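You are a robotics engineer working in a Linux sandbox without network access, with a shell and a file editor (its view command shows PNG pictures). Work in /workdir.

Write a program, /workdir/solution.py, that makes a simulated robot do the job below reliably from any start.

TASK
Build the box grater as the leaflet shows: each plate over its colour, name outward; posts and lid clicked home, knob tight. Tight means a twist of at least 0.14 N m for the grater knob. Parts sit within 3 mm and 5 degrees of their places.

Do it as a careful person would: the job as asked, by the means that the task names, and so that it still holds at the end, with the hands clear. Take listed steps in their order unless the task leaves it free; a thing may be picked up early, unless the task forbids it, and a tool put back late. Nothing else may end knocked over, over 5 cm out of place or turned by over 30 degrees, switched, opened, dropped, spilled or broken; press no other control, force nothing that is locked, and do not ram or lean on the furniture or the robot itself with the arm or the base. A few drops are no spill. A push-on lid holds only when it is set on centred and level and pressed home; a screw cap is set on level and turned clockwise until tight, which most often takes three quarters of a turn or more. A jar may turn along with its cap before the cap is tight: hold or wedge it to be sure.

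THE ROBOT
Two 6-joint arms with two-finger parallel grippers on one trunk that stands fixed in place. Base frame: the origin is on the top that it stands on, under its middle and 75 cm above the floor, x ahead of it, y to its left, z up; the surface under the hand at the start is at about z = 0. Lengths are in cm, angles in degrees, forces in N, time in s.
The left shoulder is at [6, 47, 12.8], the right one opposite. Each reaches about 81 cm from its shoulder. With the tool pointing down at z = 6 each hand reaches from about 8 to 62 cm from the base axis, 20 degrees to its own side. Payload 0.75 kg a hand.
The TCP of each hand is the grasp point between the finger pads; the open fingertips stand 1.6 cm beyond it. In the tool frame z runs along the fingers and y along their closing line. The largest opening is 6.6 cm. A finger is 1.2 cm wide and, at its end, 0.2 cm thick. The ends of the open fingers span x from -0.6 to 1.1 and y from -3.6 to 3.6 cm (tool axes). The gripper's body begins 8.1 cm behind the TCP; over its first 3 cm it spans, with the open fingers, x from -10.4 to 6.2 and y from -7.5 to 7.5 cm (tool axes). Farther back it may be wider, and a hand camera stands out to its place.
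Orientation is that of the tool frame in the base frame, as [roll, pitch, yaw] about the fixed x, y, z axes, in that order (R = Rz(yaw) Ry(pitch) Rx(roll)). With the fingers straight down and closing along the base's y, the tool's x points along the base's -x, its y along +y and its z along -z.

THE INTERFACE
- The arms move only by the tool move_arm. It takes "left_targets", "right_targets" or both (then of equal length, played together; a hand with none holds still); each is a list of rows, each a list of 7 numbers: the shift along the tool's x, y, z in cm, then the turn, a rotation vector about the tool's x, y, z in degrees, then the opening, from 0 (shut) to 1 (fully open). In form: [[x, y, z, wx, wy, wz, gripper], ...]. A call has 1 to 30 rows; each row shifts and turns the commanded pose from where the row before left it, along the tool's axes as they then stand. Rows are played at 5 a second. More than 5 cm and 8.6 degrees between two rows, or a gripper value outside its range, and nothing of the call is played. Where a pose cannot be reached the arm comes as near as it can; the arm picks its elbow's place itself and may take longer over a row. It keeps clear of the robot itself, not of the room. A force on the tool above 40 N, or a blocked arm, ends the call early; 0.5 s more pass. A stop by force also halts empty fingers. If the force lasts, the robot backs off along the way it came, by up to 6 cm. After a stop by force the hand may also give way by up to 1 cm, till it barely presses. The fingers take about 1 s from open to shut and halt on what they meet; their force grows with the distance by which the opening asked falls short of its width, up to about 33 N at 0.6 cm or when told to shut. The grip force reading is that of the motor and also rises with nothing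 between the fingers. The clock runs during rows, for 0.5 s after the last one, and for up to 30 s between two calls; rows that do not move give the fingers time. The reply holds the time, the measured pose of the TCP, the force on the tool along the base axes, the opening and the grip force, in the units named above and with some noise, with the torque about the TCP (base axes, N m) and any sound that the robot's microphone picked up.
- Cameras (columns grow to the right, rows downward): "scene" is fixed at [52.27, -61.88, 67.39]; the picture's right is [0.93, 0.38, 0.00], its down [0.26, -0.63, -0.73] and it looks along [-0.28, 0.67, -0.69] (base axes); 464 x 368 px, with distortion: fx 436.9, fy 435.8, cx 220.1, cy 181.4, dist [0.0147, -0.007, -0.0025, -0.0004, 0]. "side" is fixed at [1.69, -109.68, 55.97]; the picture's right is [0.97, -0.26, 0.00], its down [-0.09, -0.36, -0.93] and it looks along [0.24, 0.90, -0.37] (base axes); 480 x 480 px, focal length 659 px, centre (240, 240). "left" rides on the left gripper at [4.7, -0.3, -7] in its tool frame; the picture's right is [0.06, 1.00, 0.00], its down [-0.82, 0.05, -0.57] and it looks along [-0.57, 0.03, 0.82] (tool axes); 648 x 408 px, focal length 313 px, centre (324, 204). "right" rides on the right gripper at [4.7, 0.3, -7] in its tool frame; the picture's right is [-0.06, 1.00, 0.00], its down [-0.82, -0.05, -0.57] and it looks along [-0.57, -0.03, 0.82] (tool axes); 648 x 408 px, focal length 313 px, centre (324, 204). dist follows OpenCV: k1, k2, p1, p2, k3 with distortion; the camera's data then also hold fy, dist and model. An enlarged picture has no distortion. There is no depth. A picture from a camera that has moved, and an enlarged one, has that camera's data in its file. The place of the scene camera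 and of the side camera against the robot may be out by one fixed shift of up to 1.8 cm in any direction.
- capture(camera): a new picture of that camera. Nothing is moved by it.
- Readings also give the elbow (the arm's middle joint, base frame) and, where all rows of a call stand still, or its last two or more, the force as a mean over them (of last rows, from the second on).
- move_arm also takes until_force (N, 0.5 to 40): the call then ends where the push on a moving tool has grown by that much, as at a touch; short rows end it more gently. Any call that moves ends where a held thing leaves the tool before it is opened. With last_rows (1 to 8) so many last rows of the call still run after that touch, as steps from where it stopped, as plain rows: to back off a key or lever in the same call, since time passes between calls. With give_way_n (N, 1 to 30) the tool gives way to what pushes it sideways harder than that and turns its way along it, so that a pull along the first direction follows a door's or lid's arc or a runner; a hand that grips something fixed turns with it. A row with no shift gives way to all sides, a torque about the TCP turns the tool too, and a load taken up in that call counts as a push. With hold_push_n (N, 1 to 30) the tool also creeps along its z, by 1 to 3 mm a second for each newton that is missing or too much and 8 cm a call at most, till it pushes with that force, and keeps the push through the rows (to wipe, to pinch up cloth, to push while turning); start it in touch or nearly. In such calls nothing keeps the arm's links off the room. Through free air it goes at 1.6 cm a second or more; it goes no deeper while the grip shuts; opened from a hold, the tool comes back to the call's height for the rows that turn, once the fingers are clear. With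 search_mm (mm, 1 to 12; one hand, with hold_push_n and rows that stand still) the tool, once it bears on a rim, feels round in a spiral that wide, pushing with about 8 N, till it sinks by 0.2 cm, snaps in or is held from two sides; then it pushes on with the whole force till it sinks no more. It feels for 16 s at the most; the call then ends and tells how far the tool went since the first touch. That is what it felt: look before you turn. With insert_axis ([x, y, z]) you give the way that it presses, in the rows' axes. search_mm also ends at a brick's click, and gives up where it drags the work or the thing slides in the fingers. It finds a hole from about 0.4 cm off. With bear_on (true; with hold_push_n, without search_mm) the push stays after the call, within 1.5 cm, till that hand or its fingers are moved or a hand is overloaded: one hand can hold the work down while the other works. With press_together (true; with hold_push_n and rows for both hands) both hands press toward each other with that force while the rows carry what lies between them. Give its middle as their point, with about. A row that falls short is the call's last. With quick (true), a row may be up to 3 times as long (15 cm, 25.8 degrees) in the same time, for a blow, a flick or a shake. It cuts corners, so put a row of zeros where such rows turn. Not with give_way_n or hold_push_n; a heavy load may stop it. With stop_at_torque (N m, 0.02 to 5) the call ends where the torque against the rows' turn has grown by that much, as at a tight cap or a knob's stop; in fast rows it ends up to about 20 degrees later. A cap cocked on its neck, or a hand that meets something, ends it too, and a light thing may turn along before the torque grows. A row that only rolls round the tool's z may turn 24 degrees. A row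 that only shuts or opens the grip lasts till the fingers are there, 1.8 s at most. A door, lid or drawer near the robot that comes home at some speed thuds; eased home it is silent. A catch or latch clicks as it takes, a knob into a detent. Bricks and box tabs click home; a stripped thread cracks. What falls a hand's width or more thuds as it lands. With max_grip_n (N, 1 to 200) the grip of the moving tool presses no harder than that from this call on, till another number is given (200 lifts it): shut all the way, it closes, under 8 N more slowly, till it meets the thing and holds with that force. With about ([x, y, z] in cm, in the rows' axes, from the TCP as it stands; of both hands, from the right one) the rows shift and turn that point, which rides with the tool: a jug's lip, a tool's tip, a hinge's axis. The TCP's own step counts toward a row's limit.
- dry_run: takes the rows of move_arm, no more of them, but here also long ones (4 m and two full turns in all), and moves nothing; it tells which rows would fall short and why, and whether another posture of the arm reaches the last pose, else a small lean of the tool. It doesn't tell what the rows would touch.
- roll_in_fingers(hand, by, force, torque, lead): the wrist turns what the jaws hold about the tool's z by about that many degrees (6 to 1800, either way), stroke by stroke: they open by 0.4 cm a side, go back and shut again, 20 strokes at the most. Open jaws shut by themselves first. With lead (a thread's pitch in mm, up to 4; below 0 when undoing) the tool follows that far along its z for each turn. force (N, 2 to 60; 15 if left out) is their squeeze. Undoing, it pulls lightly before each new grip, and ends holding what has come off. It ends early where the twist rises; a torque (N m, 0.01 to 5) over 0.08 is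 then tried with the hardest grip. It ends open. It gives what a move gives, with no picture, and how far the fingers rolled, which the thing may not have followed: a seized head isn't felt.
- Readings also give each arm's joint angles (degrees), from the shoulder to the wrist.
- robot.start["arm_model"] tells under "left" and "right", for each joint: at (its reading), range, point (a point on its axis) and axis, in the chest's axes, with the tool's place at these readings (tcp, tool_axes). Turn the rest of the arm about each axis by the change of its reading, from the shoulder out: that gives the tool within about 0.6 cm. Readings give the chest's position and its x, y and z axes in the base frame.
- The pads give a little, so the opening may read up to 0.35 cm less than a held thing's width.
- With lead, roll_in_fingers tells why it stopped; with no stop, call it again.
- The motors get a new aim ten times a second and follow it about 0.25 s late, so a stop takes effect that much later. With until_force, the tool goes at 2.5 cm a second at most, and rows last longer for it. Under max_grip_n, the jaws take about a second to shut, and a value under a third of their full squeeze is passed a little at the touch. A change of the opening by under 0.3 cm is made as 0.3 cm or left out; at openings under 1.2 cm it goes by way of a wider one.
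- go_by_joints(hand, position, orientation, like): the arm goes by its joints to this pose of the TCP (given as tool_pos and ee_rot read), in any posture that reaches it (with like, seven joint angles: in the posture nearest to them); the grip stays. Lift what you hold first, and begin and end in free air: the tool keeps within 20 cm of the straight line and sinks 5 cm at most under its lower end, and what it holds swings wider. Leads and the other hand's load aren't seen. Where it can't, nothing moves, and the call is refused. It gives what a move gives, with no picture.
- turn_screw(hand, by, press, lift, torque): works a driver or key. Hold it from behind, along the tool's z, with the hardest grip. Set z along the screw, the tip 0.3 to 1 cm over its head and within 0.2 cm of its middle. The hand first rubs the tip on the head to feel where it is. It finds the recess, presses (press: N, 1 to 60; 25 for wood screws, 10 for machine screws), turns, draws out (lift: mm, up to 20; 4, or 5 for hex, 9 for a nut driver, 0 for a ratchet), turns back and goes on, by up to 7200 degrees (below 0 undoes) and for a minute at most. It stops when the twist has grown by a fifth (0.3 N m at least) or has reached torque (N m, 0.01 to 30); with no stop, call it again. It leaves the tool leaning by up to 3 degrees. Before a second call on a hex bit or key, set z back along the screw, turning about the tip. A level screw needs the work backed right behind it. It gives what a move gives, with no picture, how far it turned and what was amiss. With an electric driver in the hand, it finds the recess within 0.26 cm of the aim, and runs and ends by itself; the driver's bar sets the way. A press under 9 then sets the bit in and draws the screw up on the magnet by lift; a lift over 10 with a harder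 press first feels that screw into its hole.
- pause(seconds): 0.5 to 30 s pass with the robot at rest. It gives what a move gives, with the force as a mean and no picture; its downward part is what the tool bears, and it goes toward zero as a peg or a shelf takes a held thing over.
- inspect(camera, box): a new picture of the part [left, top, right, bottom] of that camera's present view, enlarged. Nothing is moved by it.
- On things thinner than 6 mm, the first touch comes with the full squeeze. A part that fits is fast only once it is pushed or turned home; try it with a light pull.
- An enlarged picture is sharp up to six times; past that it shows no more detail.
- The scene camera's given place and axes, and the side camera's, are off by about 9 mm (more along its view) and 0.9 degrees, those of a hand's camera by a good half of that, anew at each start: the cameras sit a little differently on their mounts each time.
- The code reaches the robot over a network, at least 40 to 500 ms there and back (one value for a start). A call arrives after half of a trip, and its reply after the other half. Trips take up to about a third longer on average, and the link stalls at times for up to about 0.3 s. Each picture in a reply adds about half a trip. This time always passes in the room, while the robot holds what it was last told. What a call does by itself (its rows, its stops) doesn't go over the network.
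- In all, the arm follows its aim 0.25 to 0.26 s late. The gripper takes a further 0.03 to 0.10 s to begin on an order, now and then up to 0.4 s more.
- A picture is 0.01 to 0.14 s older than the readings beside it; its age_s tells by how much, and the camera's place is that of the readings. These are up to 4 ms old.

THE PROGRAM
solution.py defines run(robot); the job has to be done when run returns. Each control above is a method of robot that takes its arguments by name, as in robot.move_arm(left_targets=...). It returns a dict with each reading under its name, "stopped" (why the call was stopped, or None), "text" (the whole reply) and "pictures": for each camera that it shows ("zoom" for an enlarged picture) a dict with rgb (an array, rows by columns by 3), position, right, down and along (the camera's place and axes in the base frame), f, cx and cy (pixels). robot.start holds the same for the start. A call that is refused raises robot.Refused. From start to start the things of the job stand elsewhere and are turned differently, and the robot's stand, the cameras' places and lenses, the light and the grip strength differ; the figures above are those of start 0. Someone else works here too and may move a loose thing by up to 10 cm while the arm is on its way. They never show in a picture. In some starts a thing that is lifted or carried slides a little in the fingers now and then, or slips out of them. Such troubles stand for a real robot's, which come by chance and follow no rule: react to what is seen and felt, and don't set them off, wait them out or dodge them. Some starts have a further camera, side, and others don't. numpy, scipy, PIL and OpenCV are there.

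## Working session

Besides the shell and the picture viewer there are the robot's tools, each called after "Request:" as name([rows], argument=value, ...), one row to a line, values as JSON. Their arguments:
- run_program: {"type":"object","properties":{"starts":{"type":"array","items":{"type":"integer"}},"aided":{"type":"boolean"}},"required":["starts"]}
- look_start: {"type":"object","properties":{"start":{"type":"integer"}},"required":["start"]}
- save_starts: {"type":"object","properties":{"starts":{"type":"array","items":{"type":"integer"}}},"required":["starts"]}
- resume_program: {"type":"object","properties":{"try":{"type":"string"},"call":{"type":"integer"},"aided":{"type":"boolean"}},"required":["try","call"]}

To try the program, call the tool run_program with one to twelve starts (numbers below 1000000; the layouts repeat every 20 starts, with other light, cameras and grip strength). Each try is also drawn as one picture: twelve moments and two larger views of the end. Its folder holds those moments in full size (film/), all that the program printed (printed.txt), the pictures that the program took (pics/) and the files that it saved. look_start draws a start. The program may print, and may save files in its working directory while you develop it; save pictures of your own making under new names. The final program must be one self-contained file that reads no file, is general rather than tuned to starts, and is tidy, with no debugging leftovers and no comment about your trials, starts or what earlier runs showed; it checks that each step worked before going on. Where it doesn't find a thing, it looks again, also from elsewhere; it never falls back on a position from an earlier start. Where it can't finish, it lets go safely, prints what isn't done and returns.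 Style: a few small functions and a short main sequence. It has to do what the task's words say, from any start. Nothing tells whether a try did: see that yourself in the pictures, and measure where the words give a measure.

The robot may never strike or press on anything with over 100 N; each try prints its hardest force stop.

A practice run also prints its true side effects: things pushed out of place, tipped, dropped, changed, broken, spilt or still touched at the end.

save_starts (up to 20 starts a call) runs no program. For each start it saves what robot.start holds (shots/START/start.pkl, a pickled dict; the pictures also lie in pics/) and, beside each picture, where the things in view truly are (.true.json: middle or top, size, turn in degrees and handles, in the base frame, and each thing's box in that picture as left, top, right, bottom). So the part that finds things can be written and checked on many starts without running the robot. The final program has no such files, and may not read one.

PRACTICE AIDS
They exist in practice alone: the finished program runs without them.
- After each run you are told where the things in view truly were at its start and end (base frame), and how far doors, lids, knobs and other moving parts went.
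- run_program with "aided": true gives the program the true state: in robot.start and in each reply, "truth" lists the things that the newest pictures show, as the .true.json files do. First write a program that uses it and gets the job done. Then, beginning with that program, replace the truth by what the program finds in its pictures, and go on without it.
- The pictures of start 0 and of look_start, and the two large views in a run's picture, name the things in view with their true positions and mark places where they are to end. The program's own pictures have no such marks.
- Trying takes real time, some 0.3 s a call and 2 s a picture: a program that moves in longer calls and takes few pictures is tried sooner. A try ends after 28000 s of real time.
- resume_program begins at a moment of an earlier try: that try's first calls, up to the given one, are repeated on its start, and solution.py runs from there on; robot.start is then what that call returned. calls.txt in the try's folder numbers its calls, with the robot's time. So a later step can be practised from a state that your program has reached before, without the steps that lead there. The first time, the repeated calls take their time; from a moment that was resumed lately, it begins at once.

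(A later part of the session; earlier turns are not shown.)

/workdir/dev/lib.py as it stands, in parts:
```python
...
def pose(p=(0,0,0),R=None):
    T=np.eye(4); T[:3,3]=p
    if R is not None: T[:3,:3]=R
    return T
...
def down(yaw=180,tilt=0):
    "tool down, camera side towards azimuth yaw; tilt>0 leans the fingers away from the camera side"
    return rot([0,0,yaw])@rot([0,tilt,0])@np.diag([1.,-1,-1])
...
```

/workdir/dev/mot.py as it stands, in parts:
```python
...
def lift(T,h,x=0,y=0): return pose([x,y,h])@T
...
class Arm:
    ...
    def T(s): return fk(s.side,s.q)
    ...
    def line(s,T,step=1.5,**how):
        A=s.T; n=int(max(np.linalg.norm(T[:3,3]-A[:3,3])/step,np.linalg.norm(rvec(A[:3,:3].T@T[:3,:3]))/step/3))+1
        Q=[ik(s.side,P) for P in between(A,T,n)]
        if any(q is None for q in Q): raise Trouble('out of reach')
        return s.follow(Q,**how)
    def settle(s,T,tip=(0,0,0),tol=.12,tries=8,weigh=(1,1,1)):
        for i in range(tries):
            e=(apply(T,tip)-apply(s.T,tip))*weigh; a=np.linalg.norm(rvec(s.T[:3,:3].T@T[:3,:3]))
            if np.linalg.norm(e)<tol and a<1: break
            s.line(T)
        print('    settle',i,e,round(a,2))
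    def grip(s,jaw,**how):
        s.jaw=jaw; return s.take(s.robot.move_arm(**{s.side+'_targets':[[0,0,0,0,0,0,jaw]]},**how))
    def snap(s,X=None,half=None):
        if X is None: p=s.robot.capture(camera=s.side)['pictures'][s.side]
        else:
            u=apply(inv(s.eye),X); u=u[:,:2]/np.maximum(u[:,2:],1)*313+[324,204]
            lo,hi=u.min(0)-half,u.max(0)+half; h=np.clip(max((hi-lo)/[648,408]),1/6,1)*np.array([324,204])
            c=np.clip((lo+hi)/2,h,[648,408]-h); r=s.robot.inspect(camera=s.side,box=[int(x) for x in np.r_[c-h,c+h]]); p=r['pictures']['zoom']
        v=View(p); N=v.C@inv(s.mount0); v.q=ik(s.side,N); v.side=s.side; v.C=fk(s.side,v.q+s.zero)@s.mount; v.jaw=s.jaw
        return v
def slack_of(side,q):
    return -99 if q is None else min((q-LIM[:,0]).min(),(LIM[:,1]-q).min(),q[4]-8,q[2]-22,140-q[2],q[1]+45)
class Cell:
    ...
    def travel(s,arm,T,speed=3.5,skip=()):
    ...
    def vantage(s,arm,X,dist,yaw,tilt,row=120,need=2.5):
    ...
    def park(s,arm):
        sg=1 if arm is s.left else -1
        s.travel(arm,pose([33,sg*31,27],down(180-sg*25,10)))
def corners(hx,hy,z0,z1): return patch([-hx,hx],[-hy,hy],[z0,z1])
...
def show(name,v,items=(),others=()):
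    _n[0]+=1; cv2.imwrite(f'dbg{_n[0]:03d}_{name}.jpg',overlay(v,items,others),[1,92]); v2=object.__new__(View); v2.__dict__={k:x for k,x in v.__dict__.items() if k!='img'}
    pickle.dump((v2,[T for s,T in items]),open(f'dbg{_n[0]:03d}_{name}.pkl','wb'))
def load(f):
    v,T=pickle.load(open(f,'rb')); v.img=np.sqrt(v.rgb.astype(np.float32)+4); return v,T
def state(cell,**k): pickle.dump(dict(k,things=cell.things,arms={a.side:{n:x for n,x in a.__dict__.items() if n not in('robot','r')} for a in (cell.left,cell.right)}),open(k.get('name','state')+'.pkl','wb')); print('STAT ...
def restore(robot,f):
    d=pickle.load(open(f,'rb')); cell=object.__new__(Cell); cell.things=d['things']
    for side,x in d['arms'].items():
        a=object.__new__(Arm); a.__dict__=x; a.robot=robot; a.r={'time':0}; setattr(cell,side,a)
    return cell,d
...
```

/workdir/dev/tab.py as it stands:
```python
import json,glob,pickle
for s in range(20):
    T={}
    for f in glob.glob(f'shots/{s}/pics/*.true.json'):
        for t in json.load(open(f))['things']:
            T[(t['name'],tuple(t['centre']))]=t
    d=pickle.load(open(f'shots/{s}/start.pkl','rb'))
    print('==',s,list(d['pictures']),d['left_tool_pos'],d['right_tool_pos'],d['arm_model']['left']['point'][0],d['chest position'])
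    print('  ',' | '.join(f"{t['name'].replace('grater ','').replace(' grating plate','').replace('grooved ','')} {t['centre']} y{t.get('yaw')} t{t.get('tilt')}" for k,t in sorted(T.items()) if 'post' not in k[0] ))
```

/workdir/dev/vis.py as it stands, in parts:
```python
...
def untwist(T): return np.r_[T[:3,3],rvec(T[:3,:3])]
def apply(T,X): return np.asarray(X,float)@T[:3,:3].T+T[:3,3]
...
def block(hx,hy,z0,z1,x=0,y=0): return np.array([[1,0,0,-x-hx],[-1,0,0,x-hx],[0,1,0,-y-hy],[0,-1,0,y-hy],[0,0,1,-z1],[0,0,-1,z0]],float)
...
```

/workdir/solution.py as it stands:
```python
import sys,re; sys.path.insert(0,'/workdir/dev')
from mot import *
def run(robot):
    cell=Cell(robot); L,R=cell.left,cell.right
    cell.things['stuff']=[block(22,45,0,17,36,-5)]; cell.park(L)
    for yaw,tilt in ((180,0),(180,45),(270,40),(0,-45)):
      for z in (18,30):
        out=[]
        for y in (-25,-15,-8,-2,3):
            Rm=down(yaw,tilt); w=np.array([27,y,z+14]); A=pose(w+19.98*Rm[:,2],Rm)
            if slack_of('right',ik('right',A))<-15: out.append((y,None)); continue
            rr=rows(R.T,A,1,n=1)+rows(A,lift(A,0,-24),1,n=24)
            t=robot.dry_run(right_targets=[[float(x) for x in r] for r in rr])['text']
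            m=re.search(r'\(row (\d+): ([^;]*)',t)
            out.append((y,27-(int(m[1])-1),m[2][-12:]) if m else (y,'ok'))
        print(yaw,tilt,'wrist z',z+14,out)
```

View /workdir/start0/pics/000_scene.png

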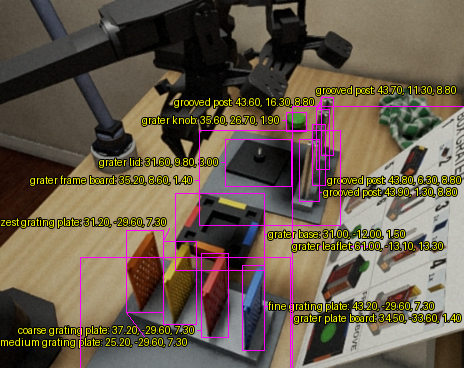

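```bash
cd /workdir; python3 dev/tab.py; ls runs/009_start1 runs/005_start4/pics; cat shots/0/pics/000_scene.true.json | head -80; cat dev/mont.py
```

```text
== 0 ['scene', 'right', 'left', 'side'] [34.97, 4.21, 22.0] [30.35, -18.16, 26.93] [6.0, 47.0, -4.8] [-0.0, -0.0, 12.77]
   coarse [37.2, -29.6, 7.3] y-90.0 t3 | fine [43.2, -29.6, 7.3] y-90.0 t3 | base [31.0, -12.0, 1.5] y-90.0 t0 | frame board [35.2, 8.6, 1.4] y-89.0 t0 | knob [35.6, 26.7, 1.9] y64.0 t0 | leaflet [61.0, -13.1, 13.3] y-91.0 t0 | lid [31.6, 9.8, 3.0] y-3.0 t0 | plate board [34.5, -33.6, 1.4] y-90.0 t0 | medium [25.2, -29.6, 7.3] y-90.0 t3 | zest [31.2, -29.6, 7.3] y-90.0 t3
== 1 ['scene', 'right', 'left', 'side'] [34.1, 8.8, 22.05] [36.55, -20.05, 22.18] [6.0, 47.0, -4.8] [0.01, -0.0, 12.82]
   checked towel [64.1, 35.4, 1.9] yNone tNone | coarse [38.5, -30.5, 7.3] y-92.0 t3 | fine [44.5, -30.8, 7.3] y-92.0 t3 | base [31.0, -12.0, 1.5] y-90.0 t0 | frame board [34.5, 9.6, 1.4] y-90.0 t0 | knob [43.7, 29.5, 1.9] y-2.0 t0 | leaflet [61.6, -14.1, 13.3] y-89.0 t0 | lid [31.3, 15.0, 3.0] y-171.0 t0 | plate board [35.6, -34.4, 1.4] y-92.0 t0 | medium [26.5, -30.0, 7.3] y-92.0 t3 | zest [32.5, -30.3, 7.3] y-92.0 t3
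== 2 ['scene', 'right', 'left', 'side'] [33.24, 11.85, 22.1] [31.86, -15.1, 22.18] [6.0, 47.0, -4.8] [0.0, -0.01, 12.8]
   checked towel [59.1, 40.4, 1.9] yNone tNone | coarse [32.6, -26.5, 7.3] y-87.0 t3 | fine [38.5, -26.2, 7.3] y-87.0 t3 | base [26.0, -7.0, 1.5] y-90.0 t0 | frame board [29.5, 14.6, 1.4] y-90.0 t0 | knob [11.6, 32.8, 1.9] y-150.0 t180 | leaflet [56.5, -4.1, 13.3] y-89.0 t0 | lid [24.5, 10.6, 3.0] y-90.0 t0 | plate board [30.1, -30.6, 1.4] y-87.0 t0 | medium [20.6, -27.2, 7.3] y-87.0 t3 | zest [26.6, -26.8, 7.3] y-87.0 t3
== 3 ['scene', 'right', 'left', 'side'] [33.47, 11.12, 22.02] [31.09, -16.62, 22.22] [6.0, 47.0, -4.8] [0.01, -0.01, 12.81]
   coarse [39.7, -25.8, 7.3] y-90.0 t3 | fine [45.7, -25.9, 7.3] y-90.0 t3 | base [31.0, -7.0, 1.5] y-90.0 t0 | frame board [34.5, 14.6, 1.4] y-90.0 t0 | knob [42.9, 33.5, 1.9] y43.0 t0 | leaflet [61.6, -9.2, 13.3] y-89.0 t0 | lid [29.5, 10.6, 3.0] y-90.0 t0 | plate board [36.9, -29.8, 1.4] y-90.0 t0 | medium [27.7, -25.8, 7.3] y-90.0 t3 | zest [33.7, -25.8, 7.3] y-90.0 t3
== 4 ['scene', 'right', 'left', 'side'] [33.98, 9.37, 22.04] [37.94, -22.89, 22.17] [6.0, 47.0, -4.8] [0.01, 0.01, 12.8]
   coarse [37.9, -26.2, 7.3] y-93.0 t3 | fine [43.9, -26.4, 7.3] y-93.0 t3 | base [31.8, -5.8, 1.5] y-88.0 t0 | frame board [34.3, 14.7, 1.4] y-89.0 t0 | knob [40.4, 34.8, 1.9] y104.0 t180 | leaflet [61.7, -10.6, 13.3] y-92.0 t0 | lid [29.3, 10.6, 3.0] y-89.0 t0 | plate board [35.0, -30.0, 1.4] y-93.0 t0 | medium [25.9, -25.6, 7.3] y-93.0 t3 | zest [31.9, -25.9, 7.3] y-93.0 t3
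== 5 ['scene', 'right', 'left', 'side'] [32.84, 12.96, 22.11] [31.4, -15.91, 22.14] [6.0, 47.0, -4.8] [-0.01, 0.0, 12.8]
   coarse [37.2, -24.6, 7.3] y-90.0 t3 | fine [43.2, -24.6, 7.3] y-90.0 t3 | base [31.0, -7.0, 1.5] y-90.0 t0 | frame board [33.5, 13.9, 1.4] y-88.0 t0 | knob [43.6, 34.0, 1.9] y34.0 t0 | leaflet [61.5, -1.4, 13.3] y-90.0 t0 | lid [28.3, 19.4, 3.0] y126.0 t0 | plate board [34.5, -28.6, 1.4] y-90.0 t0 | medium [25.2, -24.6, 7.3] y-90.0 t3 | zest [31.2, -24.6, 7.3] y-90.0 t3
== 6 ['scene', 'right', 'left', 'side'] [32.05, 14.98, 26.0] [36.61, -19.87, 22.1] [6.0, 47.0, -4.8] [0.01, -0.0, 12.81]
   coarse [37.2, -24.6, 7.3] y-90.0 t3 | fine [43.2, -24.6, 7.3] y-90.0 t3 | base [33.4, -6.2, 1.5] y-89.0 t0 | frame board [35.1, 14.9, 1.4] y-90.0 t0 | knob [37.6, 26.3, 2.7] y-7.0 t0 | leaflet [63.1, -3.8, 13.3] y-90.0 t0 | lid [30.1, 10.9, 3.0] y-90.0 t0 | plate board [34.5, -28.6, 1.4] y-90.0 t0 | medium [25.2, -24.6, 7.3] y-90.0 t3 | zest [31.2, -24.6, 7.3] y-90.0 t3
== 7 ['scene', 'right', 'left', 'side'] [32.94, 12.81, 25.65] [36.06, -21.08, 22.22] [6.0, 47.0, -4.8] [-0.01, 0.01, 12.79]
   coarse [37.3, -25.6, 7.3] y-89.0 t3 | fine [43.3, -25.4, 7.3] y-89.0 t3 | base [31.0, -7.0, 1.5] y-90.0 t0 | frame board [34.5, 14.6, 1.4] y-90.0 t0 | knob [26.5, 30.7, 1.9] y-87.0 t0 | leaflet [62.2, -16.9, 13.3] y-87.0 t0 | lid [29.5, 10.6, 3.0] y-90.0 t0 | plate board [34.7, -29.6, 1.4] y-89.0 t0 | medium [25.3, -25.8, 7.3] y-89.0 t3 | zest [31.3, -25.7, 7.3] y-89.0 t3
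== 8 ['scene', 'right', 'left', 'side'] [34.02, 9.32, 22.08] [32.51, -26.24, 27.04] [6.0, 47.0, -4.8] [-0.0, 0.0, 12.81]
   checked towel [64.1, 35.4, 1.9] yNone tNone | coarse [39.1, -31.0, 7.3] y-90.0 t3 | fine [45.1, -31.0, 7.3] y-90.0 t3 | base [31.0, -12.0, 1.5] y-90.0 t0 | frame board [33.3, 8.8, 1.4] y-91.0 t0 | knob [44.4, 28.2, 1.9] y-26.0 t0 | leaflet [62.0, -12.9, 13.3] y-89.0 t0 | lid [25.8, 22.0, 2.8] y-119.0 t4 | plate board [36.4, -35.0, 1.4] y-90.0 t0 | medium [27.1, -30.9, 7.3] y-90.0 t3 | zest [33.1, -31.0, 7.3] y-90.0 t3
== 9 ['scene', 'right', 'left', 'side'] [28.51, 4.35, 26.51] [34.0, -24.3, 25.38] [6.0, 47.0, -4.8] [0.01, 0.01, 12.8]
   coarse [32.2, -29.6, 7.3] y-90.0 t3 | fine [38.2, -29.6, 7.3] y-90.0 t3 | base [26.0, -12.0, 1.5] y-90.0 t0 | frame board [27.6, 9.5, 1.4] y-94.0 t0 | knob [27.8, 15.5, 2.7] y-9.0 t0 | leaflet [56.6, -22.3, 13.3] y-93.0 t0 | lid [16.4, 17.5, 2.8] y-108.0 t6 | plate board [29.5, -33.6, 1.4] y-90.0 t0 | medium [20.2, -29.6, 7.3] y-90.0 t3 | zest [26.2, -29.6, 7.3] y-90.0 t3
== 10 ['scene', 'right', 'left', 'side'] [34.91, 4.86, 21.99] [31.01, -28.18, 32.94] [6.0, 47.0, -4.8] [0.01, -0.0, 12.8]
   checked towel [59.1, 35.4, 1.9] yNone tNone | coarse [32.5, -30.5, 7.3] y-87.0 t3 | fine [38.5, -30.2, 7.3] y-87.0 t3 | base [26.0, -12.0, 1.5] y-90.0 t0 | frame board [28.6, 9.5, 1.4] y-87.0 t0 | knob [28.6, 16.9, 2.7] y44.0 t0 | leaflet [56.2, -10.6, 13.3] y-92.0 t0 | lid [16.8, 21.2, 2.7] y-33.0 t4 | plate board [30.0, -34.6, 1.4] y-87.0 t0 | medium [20.5, -31.1, 7.3] y-87.0 t3 | zest [26.5, -30.8, 7.3] y-87.0 t3
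== 11 ['scene', 'right', 'left', 'side'] [34.77, 5.91, 24.08] [29.25, -19.92, 27.68] [6.0, 47.0, -4.8] [0.02, 0.0, 12.78]
   coarse [38.7, -30.4, 7.3] y-93.0 t3 | fine [44.7, -30.7, 7.3] y-93.0 t3 | base [31.0, -12.0, 1.5] y-90.0 t0 | frame board [36.1, 8.8, 1.4] y-89.0 t0 | knob [37.5, 15.7, 2.7] y137.0 t0 | leaflet [61.8, -14.1, 13.3] y-93.0 t0 | lid [23.8, 12.8, 3.0] y66.0 t0 | plate board [35.8, -34.2, 1.4] y-93.0 t0 | medium [26.7, -29.8, 7.3] y-93.0 t3 | zest [32.7, -30.1, 7.3] y-93.0 t3
== 12 ['scene', 'right', 'left', 'side'] [31.95, 14.97, 22.1] [32.72, -12.95, 22.1] [6.0, 47.0, -4.8] [0.01, -0.01, 12.79]
   coarse [37.6, -25.6, 7.3] y-89.0 t3 | fine [43.6, -25.5, 7.3] y-89.0 t3 | base [33.3, -6.3, 1.5] y-89.0 t0 | frame board [34.5, 14.6, 1.4] y-90.0 t0 | knob [31.1, 25.8, 2.7] y-151.0 t0 | leaflet [60.3, -1.5, 13.3] y-92.0 t0 | lid [32.6, 11.7, 3.0] y170.0 t0 | plate board [35.0, -29.6, 1.4] y-89.0 t0 | medium [25.6, -25.8, 7.3] y-89.0 t3 | zest [31.6, -25.7, 7.3] y-89.0 t3
== 13 ['scene', 'right', 'left', 'side'] [30.38, 18.1, 24.68] [27.2, -9.58, 27.98] [6.0, 47.0, -4.8] [-0.01, -0.03, 12.8]
   coarse [33.6, -20.8, 7.3] y-91.0 t3 | fine [39.6, -20.9, 7.3] y-91.0 t3 | base [26.2, -0.8, 1.5] y-91.0 t0 | frame board [29.5, 19.6, 1.4] y-90.0 t0 | knob [30.6, 38.8, 1.9] y17.0 t0 | leaflet [55.8, 3.0, 13.3] y-90.0 t0 | lid [24.5, 15.6, 3.0] y-90.0 t0 | plate board [30.8, -24.7, 1.4] y-91.0 t0 | medium [21.6, -20.6, 7.3] y-91.0 t3 | zest [27.6, -20.7, 7.3] y-91.0 t3
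== 14 ['scene', 'right', 'left', 'side'] [28.65, 2.32, 21.99] [30.35, -18.09, 24.88] [6.0, 47.0, -4.8] [-0.01, -0.01, 12.81]
   coarse [33.5, -30.9, 7.3] y-90.0 t3 | fine [39.5, -30.9, 7.3] y-90.0 t3 | base [26.7, -11.5, 1.5] y-86.0 t0 | frame board [30.8, 9.7, 1.4] y-87.0 t0 | knob [30.1, 29.7, 1.9] y-163.0 t180 | leaflet [57.0, -11.5, 13.3] y-91.0 t0 | lid [21.4, 6.7, 3.0] y-170.0 t0 | plate board [30.8, -34.9, 1.4] y-90.0 t0 | medium [21.5, -30.9, 7.3] y-90.0 t3 | zest [27.5, -30.9, 7.3] y-90.0 t3
== 15 ['scene', 'right', 'left', 'side'] [31.98, 14.99, 24.44] [32.6, -13.18, 22.13] [6.0, 47.0, -4.8] [0.01, 0.01, 12.81]
   coarse [38.3, -26.5, 7.3] y-88.0 t3 | fine [44.3, -26.2, 7.3] y-88.0 t3 | base [31.0, -7.0, 1.5] y-90.0 t0 | frame board [34.5, 14.6, 1.4] y-90.0 t0 | knob [28.1, 33.3, 1.9] y111.0 t0 | leaflet [62.0, -4.6, 13.3] y-87.0 t0 | lid [29.5, 10.6, 3.0] y-90.0 t0 | plate board [35.7, -30.6, 1.4] y-88.0 t0 | medium [26.3, -26.9, 7.3] y-88.0 t3 | zest [32.3, -26.7, 7.3] y-88.0 t3
== 16 ['scene', 'right', 'left', 'side'] [34.78, 5.74, 22.04] [28.74, -20.69, 30.01] [6.0, 47.0, -4.8] [0.01, 0.01, 12.81]
   checked towel [59.1, 35.4, 1.9] yNone tNone | coarse [33.1, -31.2, 7.3] y-88.0 t3 | fine [39.1, -30.9, 7.3] y-88.0 t3 | base [26.0, -12.0, 1.5] y-90.0 t0 | frame board [28.6, 9.1, 1.4] y-92.0 t0 | knob [18.9, 27.5, 1.9] y-25.0 t0 | leaflet [55.1, -18.0, 13.3] y-90.0 t0 | lid [23.4, 5.3, 3.0] y-92.0 t0 | plate board [30.5, -35.3, 1.4] y-88.0 t0 | medium [21.1, -31.7, 7.3] y-88.0 t3 | zest [27.1, -31.4, 7.3] y-88.0 t3
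== 17 ['scene', 'right', 'left', 'side'] [36.93, 19.42, 22.09] [32.95, -12.5, 25.4] [6.0, 47.0, -4.8] [-0.01, -0.02, 12.79]
   checked towel [59.1, 45.4, 1.9] yNone tNone | coarse [34.3, -21.0, 7.3] y-92.0 t3 | fine [40.3, -21.3, 7.3] y-92.0 t3 | base [26.0, -2.0, 1.5] y-90.0 t0 | frame board [29.5, 19.6, 1.4] y-90.0 t0 | knob [19.3, 36.0, 1.9] y111.0 t0 | leaflet [56.9, -1.8, 13.3] y-90.0 t0 | lid [25.7, 19.0, 3.0] y-14.0 t0 | plate board [31.4, -24.9, 1.4] y-92.0 t0 | medium [22.3, -20.6, 7.3] y-92.0 t3 | zest [28.3, -20.8, 7.3] y-92.0 t3
== 18 ['scene', 'right', 'left', 'side'] [34.18, 8.56, 22.04] [30.74, -17.33, 26.57] [6.0, 47.0, -4.8] [-0.0, -0.0, 12.79]
   checked towel [64.1, 35.4, 1.9] yNone tNone | coarse [37.5, -30.1, 7.3] y-88.0 t3 | fine [43.5, -29.9, 7.3] y-88.0 t3 | base [31.0, -12.0, 1.5] y-90.0 t0 | frame board [34.5, 9.6, 1.4] y-90.0 t0 | knob [39.8, 24.7, 1.9] y96.0 t0 | leaflet [61.5, -20.5, 13.3] y-91.0 t0 | lid [20.3, 7.1, 2.8] y-80.0 t6 | plate board [34.9, -34.2, 1.4] y-88.0 t0 | medium [25.5, -30.6, 7.3] y-88.0 t3 | zest [31.5, -30.3, 7.3] y-88.0 t3
== 19 ['scene', 'right', 'left', 'side'] [29.75, 19.28, 25.34] [33.38, -10.98, 22.04] [6.0, 47.0, -4.8] [-0.01, -0.01, 12.81]
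   coarse [38.7, -20.4, 7.3] y-92.0 t3 | fine [44.7, -20.6, 7.3] y-92.0 t3 | base [31.0, -2.0, 1.5] y-90.0 t0 | frame board [34.5, 19.6, 1.4] y-90.0 t0 | knob [41.9, 39.2, 1.9] y23.0 t0 | leaflet [61.7, 5.0, 13.3] y-92.0 t0 | lid [29.6, 20.7, 3.0] y113.0 t0 | plate board [35.8, -24.3, 1.4] y-92.0 t0 | medium [26.7, -19.9, 7.3] y-92.0 t3 | zest [32.7, -20.1, 7.3] y-92.0 t3
runs/005_start4/pics:
000_left.json
000_left.png
000_right.json
000_right.png
000_scene.json
000_scene.png
000_side.json
000_side.png
004_left.json
004_left.png
005_zoom.json
005_zoom.png
009_left.json
009_left.png
010_zoom.json
010_zoom.png
011_zoom.json
011_zoom.png
016_left.json
016_left.png
017_zoom.json
017_zoom.png
018_zoom.json
018_zoom.png
023_left.json
023_left.png
024_zoom.json
024_zoom.png
025_zoom.json
025_zoom.png
030_left.json
030_left.png
031_zoom.json
031_zoom.png
036_left.json
036_left.png
037_zoom.json
037_zoom.png
043_right.json
043_right.png
044_zoom.json
044_zoom.png
045_zoom.json
045_zoom.png
050_right.json
050_right.png
051_zoom.json
051_zoom.png
052_zoom.json
052_zoom.png
057_right.json
057_right.png
058_zoom.json
058_zoom.png
062_right.json
062_right.png
063_zoom.json
063_zoom.png
064_zoom.json
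064_zoom.png
068_right.json
068_right.png
069_zoom.json
069_zoom.png
070_zoom.json
070_zoom.png
075_right.json
075_right.png
076_zoom.json
076_zoom.png
077_zoom.json
077_zoom.png
082_right.json
082_right.png
083_zoom.json
083_zoom.png

runs/009_start1:
calls.txt
dbg001_first.jpg
dbg001_first.pkl
dbg002_cal.jpg
dbg002_cal.pkl
dbg003_cal.jpg
dbg003_cal.pkl
dbg004_cal.jpg
dbg004_cal.pkl
dbg005_cal.jpg
dbg005_cal.pkl
dbg006_cal.jpg
dbg006_cal.pkl
dbg007_cal.jpg
dbg007_cal.pkl
dbg008_cal.jpg
dbg008_cal.pkl
dbg009_cal.jpg
dbg009_cal.pkl
dbg010_cal.jpg
dbg010_cal.pkl
dbg011_cal.jpg
dbg011_cal.pkl
dbg012_cal.jpg
dbg012_cal.pkl
dbg013_posts.jpg
dbg013_posts.pkl
dbg014_posts.jpg
dbg014_posts.pkl
dbg015_plates.jpg
dbg015_plates.pkl
dbg016_plates.jpg
dbg016_plates.pkl
film
film.png
pics
printed.txt
s1.pkl
solution.py
{"time_s": 0.0, "things": [{"name": "grater base", "centre": [31.0, -12.0, 1.5], "size": [13.2, 13.2, 3.0], "yaw": -90.0, "tilt": 0, "foot_top_z": [0.0, 3.0], "box": [175, 193, 264, 270]}, {"name": "coarse grating plate", "centre": [37.2, -29.6, 7.3], "size": [7.9, 1.2, 13.0], "yaw": -90.0, "tilt": 3, "foot_top_z": [0.8, 13.9], "box": [201, 253, 228, 337]}, {"name": "medium grating plate", "centre": [25.2, -29.6, 7.3], "size": [7.9, 1.2, 13.0], "yaw": -90.0, "tilt": 3, "foot_top_z": [0.8, 13.9], "box": [126, 230, 163, 312]}, {"name": "fine grating plate", "centre": [43.2, -29.6, 7.3], "size": [7.9, 1.2, 13.0], "yaw": -90.0, "tilt": 3, "foot_top_z": [0.8, 13.9], "box": [242, 265, 264, 350]}, {"name": "zest grating plate", "centre": [31.2, -29.6, 7.3], "size": [7.9, 1.2, 13.0], "yaw": -90.0, "tilt": 3, "foot_top_z": [0.8, 13.9], "box": [163, 241, 196, 324]}, {"name": "grooved post", "centre": [43.6, 16.3, 8.8], "size": [1.8, 1.8, 16.0], "yaw": -89.0, "tilt": 0, "foot_top_z":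 [0.8, 16.8], "box": [321, 97, 333, 155]}, {"name": "grooved post", "centre": [43.7, 11.3, 8.8], "size": [1.8, 1.8, 16.0], "yaw": -89.0, "tilt": 0, "foot_top_z": [0.8, 16.8], "box": [316, 109, 329, 169]}, {"name": "grooved post", "centre": [43.8, 6.3, 8.8], "size": [1.8, 1.8, 16.0], "yaw": -89.0, "tilt": 0, "foot_top_z": [0.8, 16.8], "box": [312, 124, 325, 185]}, {"name": "grooved post", "centre": [43.9, 1.3, 8.8], "size": [1.8, 1.8, 16.0], "yaw": -89.0, "tilt": 0, "foot_top_z": [0.8, 16.8], "box": [299, 139, 319, 201]}, {"name": "grater lid", "centre": [31.6, 9.8, 3.0], "size": [11.6, 11.6, 4.3], "yaw": -3.0, "tilt": 0, "foot_top_z": [0.8, 5.1], "box": [225, 139, 291, 186]}, {"name": "grater knob", "centre": [35.6, 26.7, 1.9], "size": [4.8, 4.8, 3.8], "yaw": 64.0, "tilt": 0, "foot_top_z": [0.0, 3.9], "box": [286, 112, 306, 131]}, {"name": "grater frame board", "centre": [35.2, 8.6, 1.4], "size": [24.0, 26.0, 2.8], "yaw": -89.0, "tilt": 0, "foot_top_z": [0.0, 2.8], "box": [199, 130, 340, 225]}, {"name": "grater plate board", "centre": [34.5, -33.6, 1.4], "size": [24.0, 26.0, 2.8], "yaw": -90.0, "tilt": 0, "foot_top_z": [0.0, 2.8], "box": [80, 257, 290, 378]}, {"name": "grater leaflet", "centre": [61.0, -13.1, 13.3], "size": [42.0, 19.3, 26.5], "yaw": -91.0, "tilt": 0, "foot_top_z": [0.0, 26.5], "box": [292, 106, 465, 378]}]}import sys,cv2,numpy as np
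def mont(files,cols,out,scale=1):
    ims=[cv2.imread(f) if isinstance(f,str) else f for f in files]
    ims=[cv2.resize(i,None,fx=scale,fy=scale,interpolation=cv2.INTER_CUBIC if scale>1 else cv2.INTER_AREA) for i in ims]
    h=max(i.shape[0] for i in ims);w=max(i.shape[1] for i in ims)
    rows=(len(ims)+cols-1)//cols
    M=np.zeros((rows*h,cols*w,3),np.uint8)
    for k,i in enumerate(ims):
        M[k//cols*h:k//cols*h+i.shape[0],k%cols*w:k%cols*w+i.shape[1]]=i
    cv2.imwrite(out,M)
if __name__=='__main__':
    mont(sys.argv[4:],int(sys.argv[2]),sys.argv[1],float(sys.argv[3]))
```

```bash
cd /workdir; P=runs/005_start4/pics; python3 dev/mont.py dev/m1.png 3 0.75 $P/005_zoom.png $P/010_zoom.png $P/011_zoom.png $P/017_zoom.png $P/018_zoom.png $P/024_zoom.png $P/025_zoom.png $P/031_zoom.png $P/037_zoom.png; python3 dev/mont.py dev/m2.png 3 0.75 $P/044_zoom.png $P/045_zoom.png $P/051_zoom.png $P/052_zoom.png $P/058_zoom.png $P/063_zoom.png $P/064_zoom.png $P/069_zoom.png $P/070_zoom.png $P/076_zoom.png $P/077_zoom.png $P/083_zoom.png
```

```text
(no output)
```

View /workdir/dev/m1.png

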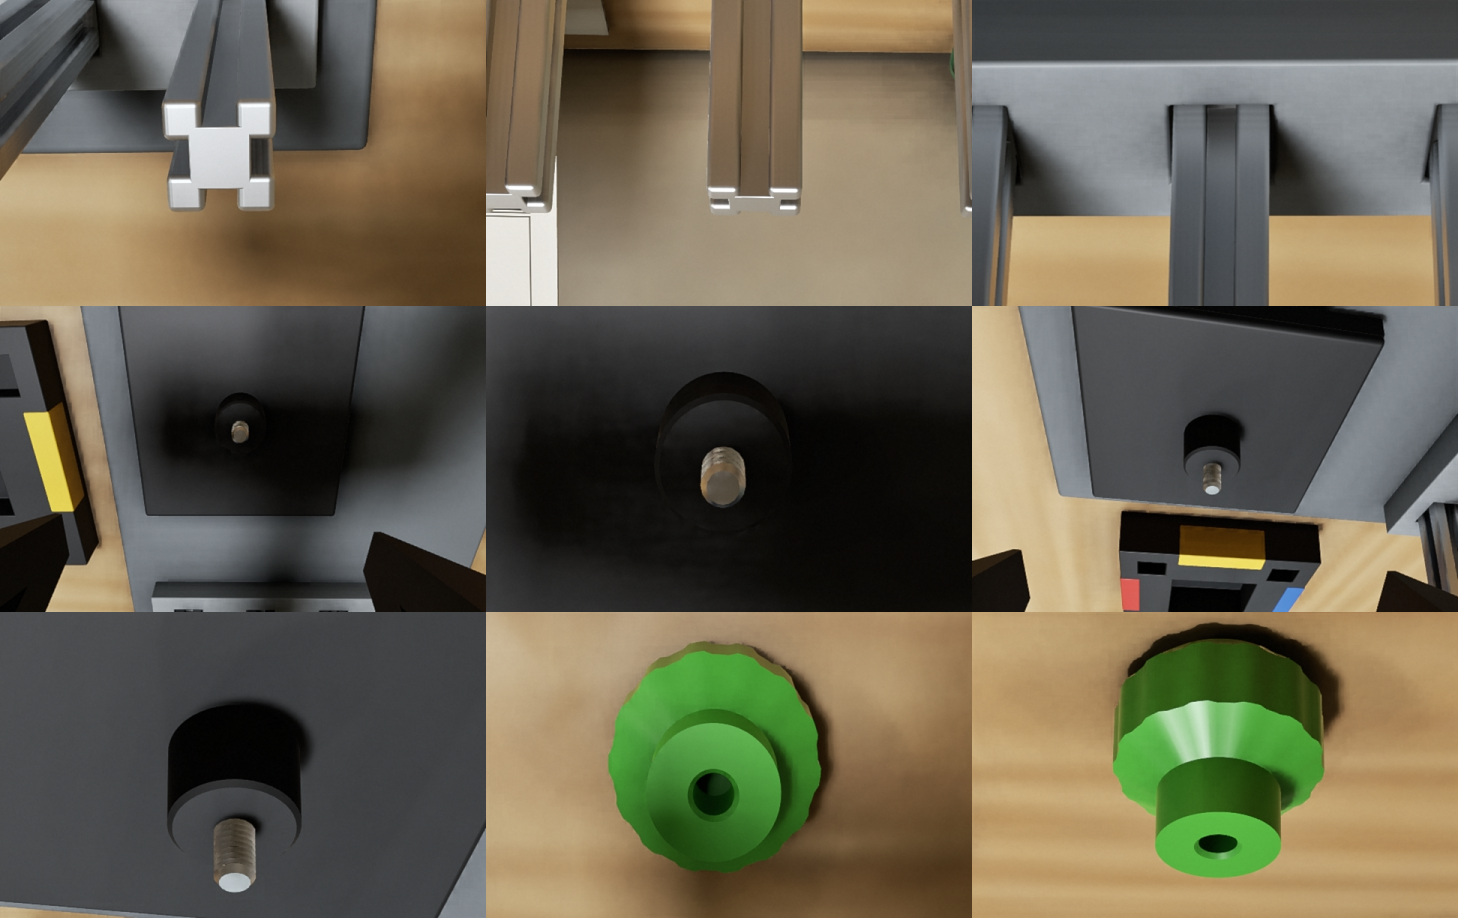

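View /workdir/dev/m2.png

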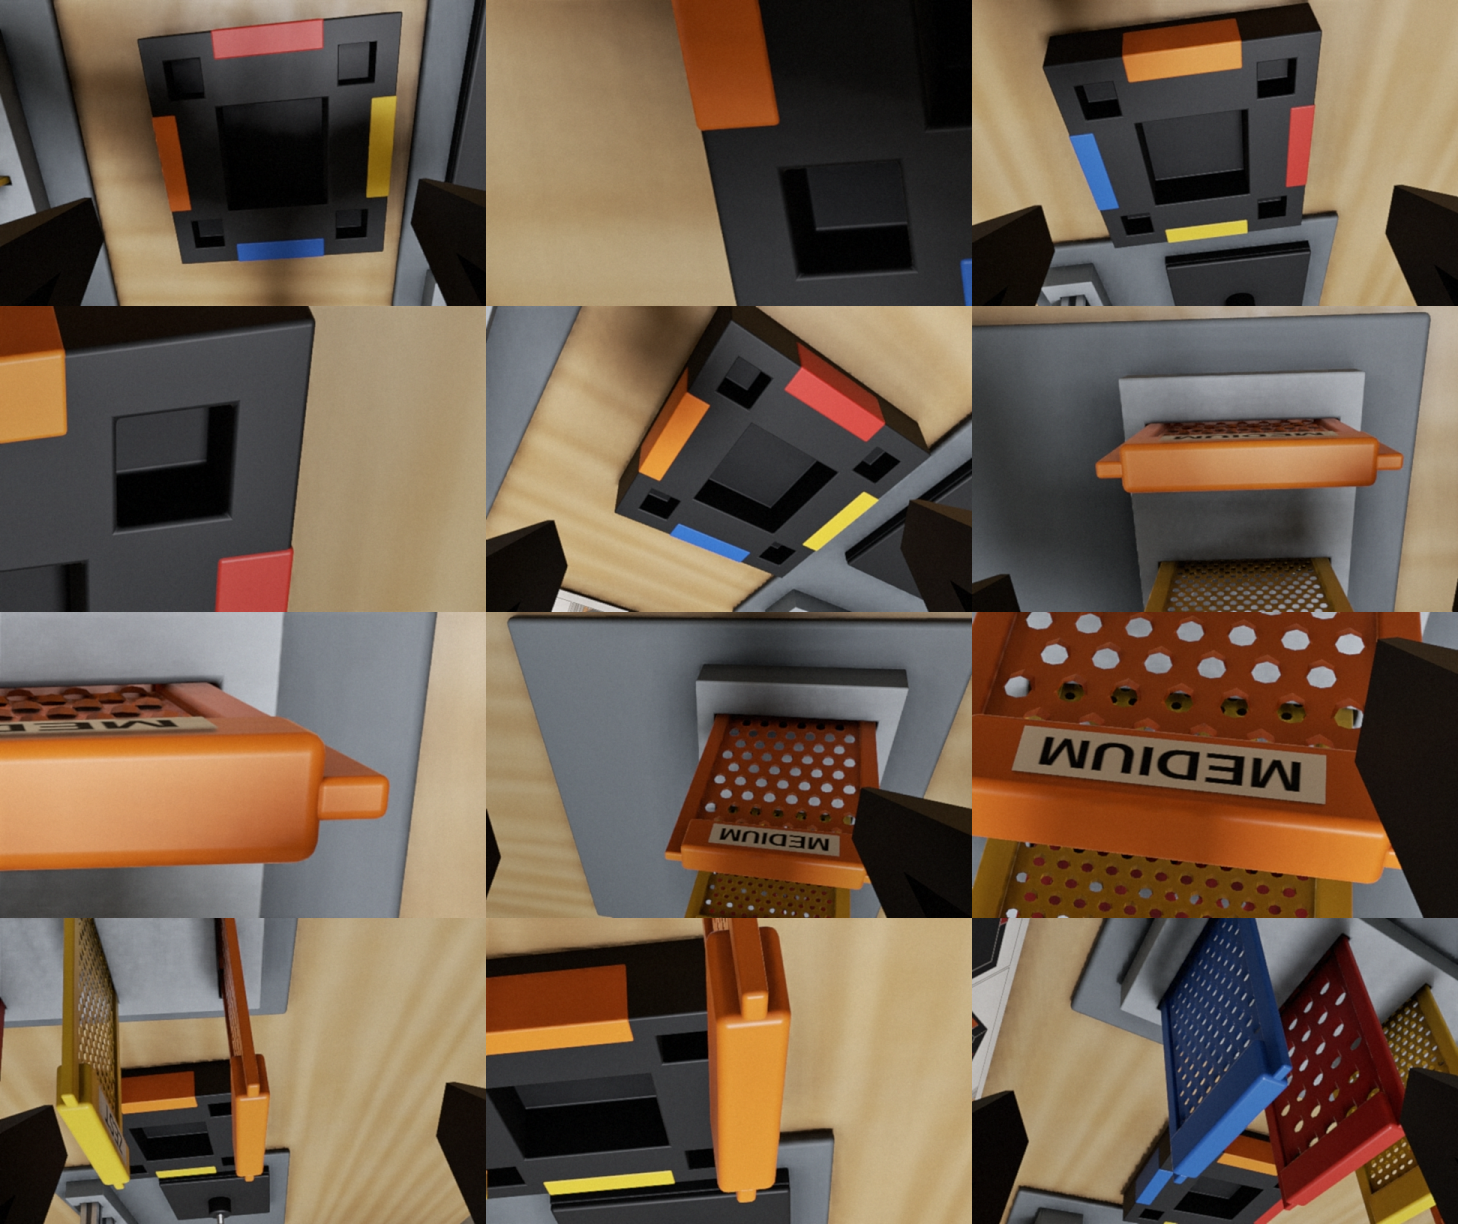

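```bash
cd /workdir; cat runs/009_start1/solution.py; cat runs/009_start1/printed.txt | tail -8; tail -16 runs/009_start1/calls.txt | cut -c1-160; python3 - <<'E'
import json
for t in json.load(open('shots/1/pics/000_scene.true.json'))['things']: print(t['name'],t['centre'],t.get('yaw'))
E
```

```text
import sys; sys.path.insert(0,'/workdir/dev')
from mot import *
def run(robot):
    cell=Cell(robot); B=survey(cell); L,R=cell.left,cell.right
    X=B[:3,3]
    for yaw,tilt,d,row in ((180,15,(9,21,6),120),(100,20,(9,21,6),120)):
        cell.travel(L,cell.vantage(L,X+d,32,yaw,tilt,row)); show('posts',L.snap())
    cell.park(L)
    for yaw,tilt,d,row in ((180,15,(3,-19,6),120),(270,15,(3,-19,6),120)):
        cell.travel(R,cell.vantage(R,X+d,32,yaw,tilt,row)); show('plates',R.snap())
    state(cell,B=B,name='s1')
left [ 76.77  30.42  47.27 -14.77  90.39  44.73] 1.0
    left hand out of reach, approached as far as the arm can : row 2 (row 2: the arm would meet the robot's body; short by 0.4 cm and 2.0 degrees)
left [ 76.78  29.1   50.6  -13.55  86.18  40.78] 1.0
left [ 51.66  23.76  63.34  19.42  76.33 -49.43] 1.0
left [ 54.68  29.47  49.87  14.45  86.19 -44.18] 1.0
left [66.17 29.52 46.94  0.67 88.55 -4.  ] 1.0
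cal [ 0.21  0.04  0.25 -0.4  -1.02  2.28 -0.16  0.65  0.61 -0.19 -0.14 -0.13] [ 0.67  0.03  0.18 -1.8  -0.49 -2.57  0.12 -0.27 -1.44  0.6  -0.11 -0.14] [ 30.95 -12.15   0.25] [1.37 1.45 1.22 1.54 1.   1.   0.46 0.48 1.09 0.49 1.1 ]
STATE s1 time 62.4
21 35.5 s inspect
22 39.1 s move_arm
23 39.4 s inspect
24 40.9 s move_arm
25 41.2 s inspect
26 43.5 s move_arm
27 43.8 s inspect
28 48.0 s move_arm
29 48.3 s capture
30 52.3 s move_arm
31 52.5 s capture
32 55.7 s move_arm
33 57.7 s move_arm
34 58.0 s capture
35 62.4 s move_arm
36 62.6 s capture
grater base [31.0, -12.0, 1.5] -90.0
coarse grating plate [38.5, -30.5, 7.3] -92.0
medium grating plate [26.5, -30.0, 7.3] -92.0
fine grating plate [44.5, -30.8, 7.3] -92.0
zest grating plate [32.5, -30.3, 7.3] -92.0
grooved post [43.0, 17.1, 8.8] -90.0
grooved post [43.0, 12.1, 8.8] -90.0
grooved post [43.0, 7.1, 8.8] -90.0
grooved post [43.0, 2.1, 8.8] -90.0
grater lid [31.3, 15.0, 3.0] -171.0
grater knob [43.7, 29.5, 1.9] -2.0
grater frame board [34.5, 9.6, 1.4] -90.0
grater plate board [35.6, -34.4, 1.4] -92.0
grater leaflet [61.6, -14.1, 13.3] -89.0
checked towel [64.1, 35.4, 1.9] None
```

```bash
cd /workdir; sed -i 's/q\[2\]-22,140-q\[2\],q\[1\]+45)/q[2]-22,140-q[2],q[1]+45,(75.5-q[0])*2,q[0]+20)/' dev/mot.py; grep -n "def slack_of" -A1 dev/mot.py
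cat > solution.py <<'E'
import sys; sys.path.insert(0,'/workdir/dev')
from mot import *
def rep(a,tag): print(tag,'t',a.r['time'],'T',a.T[:3,3],'F',a.force,'gap',a.gap,'gf',a.r.get(a.side+'_gripper_force'))
def run(robot):
    cell,d=restore(robot,'/workdir/runs/009_start1/s1.pkl'); L,R=cell.left,cell.right; B=d['B']
    del cell.things['stuff']
    cell.things['plates']=[block(11,5,0,14,35.5,-30.4)]; cell.things['base']=[block(6.6,6.6,0,3,31,-12)]
    cell.things['posts']=[block(1,8.5,0,16.8,43,9.6)]; cell.things['lid']=[block(7,7,0,5.1,31.3,15)]; cell.things['knob']=[block(2.4,2.4,0,3.9,43.7,29.5)]
    cell.park(R)
    G=pose([42.95,16.95,6.3],down(90,50)); L.jaw=.7
    cell.travel(L,lift(G,2,0,6)); show('pre',L.snap())
    L.line(G); L.settle(G); rep(L,'at'); show('at',L.snap())
    L.grip(0); rep(L,'grip'); print(L.r['text']); show('grip',L.snap())
    H=inv(L.T)@pose([42.95,16.95,.8]); print('H',untwist(H))
    L.line(lift(G,4),step=.6); rep(L,'up'); show('up',L.snap())
    L.line(lift(G,4,0,5)); L.line(lift(G,10,-8,5))
    S=B@pose([-4.5,-4.5,3]); A=lift(S,1)@inv(H)
    cell.travel(L,lift(A,3)); L.line(A); L.settle(A); rep(L,'above'); show('above',L.snap())
    for yaw,tilt in ((270,25),(200,25)):
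        cell.travel(R,cell.vantage(R,S[:3,3],22,yaw,tilt,105,1.5)); v=R.snap(apply(S,corners(3,3,-1,4)),10); show('obs',v)
    state(cell,B=B,H=H,name='s2')
E
```

```text
70:def slack_of(side,q):
71-    return -99 if q is None else min((q-LIM[:,0]).min(),(LIM[:,1]-q).min(),q[4]-8,q[2]-22,140-q[2],q[1]+45,(75.5-q[0])*2,q[0]+20)
```

Request:
resume_program(try="009_start1", call=36)

```text
start 1: the program ran to its end; ended at 100 s after 22 calls; force stops 0; side effects: gr post0 is still touched; picture: runs/011_start1/film.png
truly, at the start (base frame, cm): grater base middle [31.0, -12.0, 1.5], turned -90.0 degrees; coarse grating plate middle [38.5, -30.5, 7.3], turned -92.0 degrees; medium grating plate middle [26.5, -30.0, 7.3], turned -92.0 degrees; fine grating plate middle [44.5, -30.8, 7.3], turned -92.0 degrees; zest grating plate middle [32.5, -30.3, 7.3], turned -92.0 degrees; grooved post middle [43.0, 17.1, 8.8], turned -90.0 degrees; grooved post middle [43.0, 12.1, 8.8], turned -90.0 degrees; grooved post middle [43.0, 7.1, 8.8], turned -90.0 degrees; grooved post middle [43.0, 2.1, 8.8], turned -90.0 degrees; grater lid middle [31.3, 15.0, 3.0], turned -171.0 degrees; grater knob middle [43.7, 29.5, 1.9], turned -2.0 degrees; grater frame board middle [34.5, 9.6, 1.4], turned -90.0 degrees; grater plate board middle [35.6, -34.4, 1.4], turned -92.0 degrees; grater leaflet middle [61.6, -14.1, 13.3], turned -89.0 degrees; checked towel middle [64.1, 35.4, 1.9], its own corners [[60.2, 45.6, 0.1], [54.9, 36.1, 0.1], [71.9, 30.1, 1.0], [72.2, 33.5, 0.1]], 22% lying open
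truly, at the end (base frame, cm): grater base middle [31.0, -12.0, 1.5], turned -90.0 degrees; coarse grating plate middle [38.5, -30.5, 7.3], turned -92.0 degrees; medium grating plate middle [26.5, -30.0, 7.3], turned -92.0 degrees; fine grating plate middle [44.5, -30.8, 7.3], turned -92.0 degrees; zest grating plate middle [32.5, -30.3, 7.3], turned -92.0 degrees; grooved post middle [26.6, -16.5, 12.0], turned -90.0 degrees; grooved post middle [43.0, 12.1, 8.8], turned -90.0 degrees; grooved post middle [43.0, 7.1, 8.8], turned -90.0 degrees; grooved post middle [43.0, 2.1, 8.8], turned -90.0 degrees; grater lid middle [31.3, 15.0, 3.0], turned -171.0 degrees; grater knob middle [43.7, 29.5, 1.9], turned -2.0 degrees; grater plate board middle [35.6, -34.4, 1.4], turned -92.0 degrees; grater frame board middle [34.5, 9.6, 1.4], turned -90.0 degrees; grater leaflet middle [61.6, -14.1, 13.3], turned -89.0 degrees
    settle 1 [ 0.01 -0.09 -0.03] 0.19
at t 73.2 T [42.94 17.04  6.33] F [-5.4  2.7  1.7] gap 4.6 gf 0.1
grip t 75.2 T [43.03 16.97  6.36] F [-5.2  1.8  1. ] gap 1.71 gf 26.4
time: 75.2
left_tool_pos: [43.0, 16.9, 6.71]
left_ee_rot: [177.6, 50.8, 86.7]
left_force: [-5.2, 1.8, 1.0]
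left_mean force: [-5.14, 2.58, 0.93]
left_torque: [0.01, -0.02, -0.01]
left_opening: 1.71
left_gripper_force: 26.4
left_joint angles: [21.5, 21.9, 0.0, 107.6, 66.9, 51.8, -115.8]
left_elbow: [21.51, 40.91, 38.37]
right_tool_pos: [32.83, -30.91, 27.42]
right_ee_rot: [178.3, 10.3, -158.3]
right_force: [-2.8, -2.8, -3.0]
right_mean force: [-2.15, -2.08, -2.57]
right_torque: [0.07, -0.05, 0.05]
right_opening: 6.6
right_gripper_force: 0.0
right_joint angles: [30.9, -15.2, 0.0, 98.0, 0.1, 86.8, 9.0]
right_elbow: [4.21, -48.09, 43.29]
left joints allow a turn about the tool's z of: [60.0, -290.0]
chest position: [0.01, -0.0, 12.82]
chest axes: [[1.0, 0.0, 0.0], [0.0, 1.0, 0.0], [0.0, 0.0, 1.0]]
H [  4.25  -0.1    3.59 -97.28 -97.56  45.21]
up t 78.0 T [42.74 17.15 10.  ] F [-1.  0. -5.] gap 1.71 gf 25.7
    settle 3 [-0.03 -0.01 -0.01] 0.51
above t 91.4 T [ 26.58 -16.64   9.58] F [-1.6  5.5 -1.3] gap 1.71 gf 26.2
STATE s2 time 99.4
```

```bash
cd /workdir; R=runs/011_start1; python3 dev/mont.py dev/m1.png 3 0.8 $R/dbg00[1-7]*.jpg; tail -3 $R/calls.txt
```

```text
56 95.4 s inspect
57 99.4 s move_arm
58 99.7 s inspect
```

View /workdir/dev/m1.png

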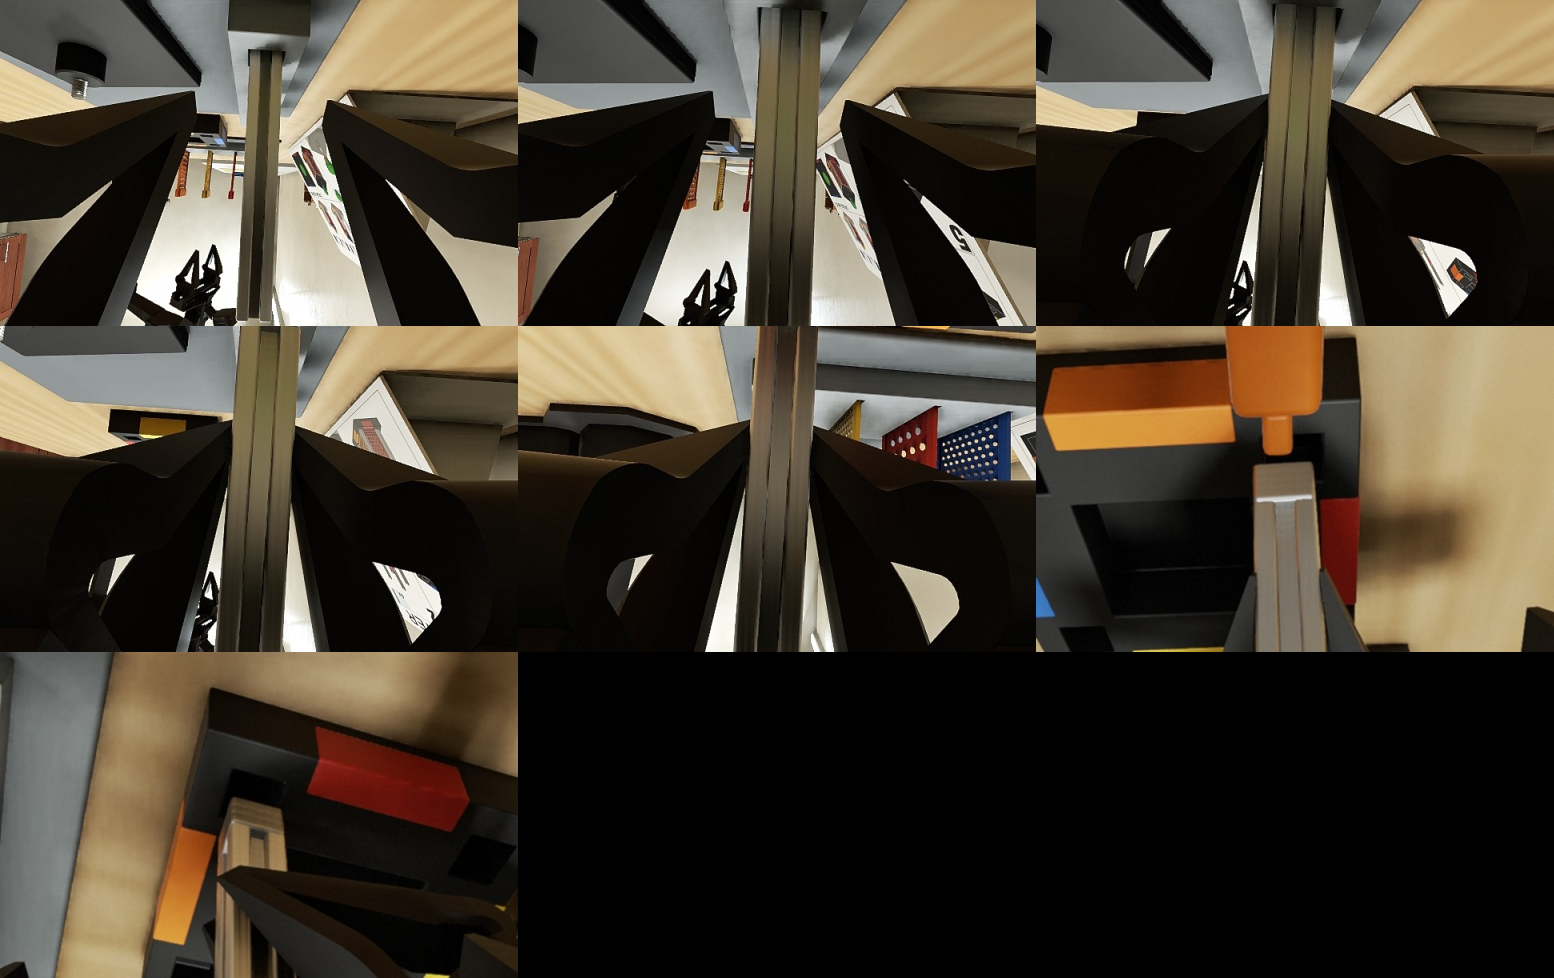

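```bash
cd /workdir; R=runs/011_start1; python3 - <<'E'
import cv2,numpy as np
a=cv2.imread('/workdir/runs/011_start1/dbg006_obs.jpg')[100:300,230:430]; b=cv2.imread('/workdir/runs/011_start1/dbg007_obs.jpg')[110:310,220:420]
im=np.hstack([a,b]); im=(255*(im/255.)**.6).astype(np.uint8)
cv2.imwrite('/workdir/dev/m1.png',cv2.resize(im,None,fx=3,fy=3,interpolation=cv2.INTER_CUBIC))
E
```

```text
(no output)
```

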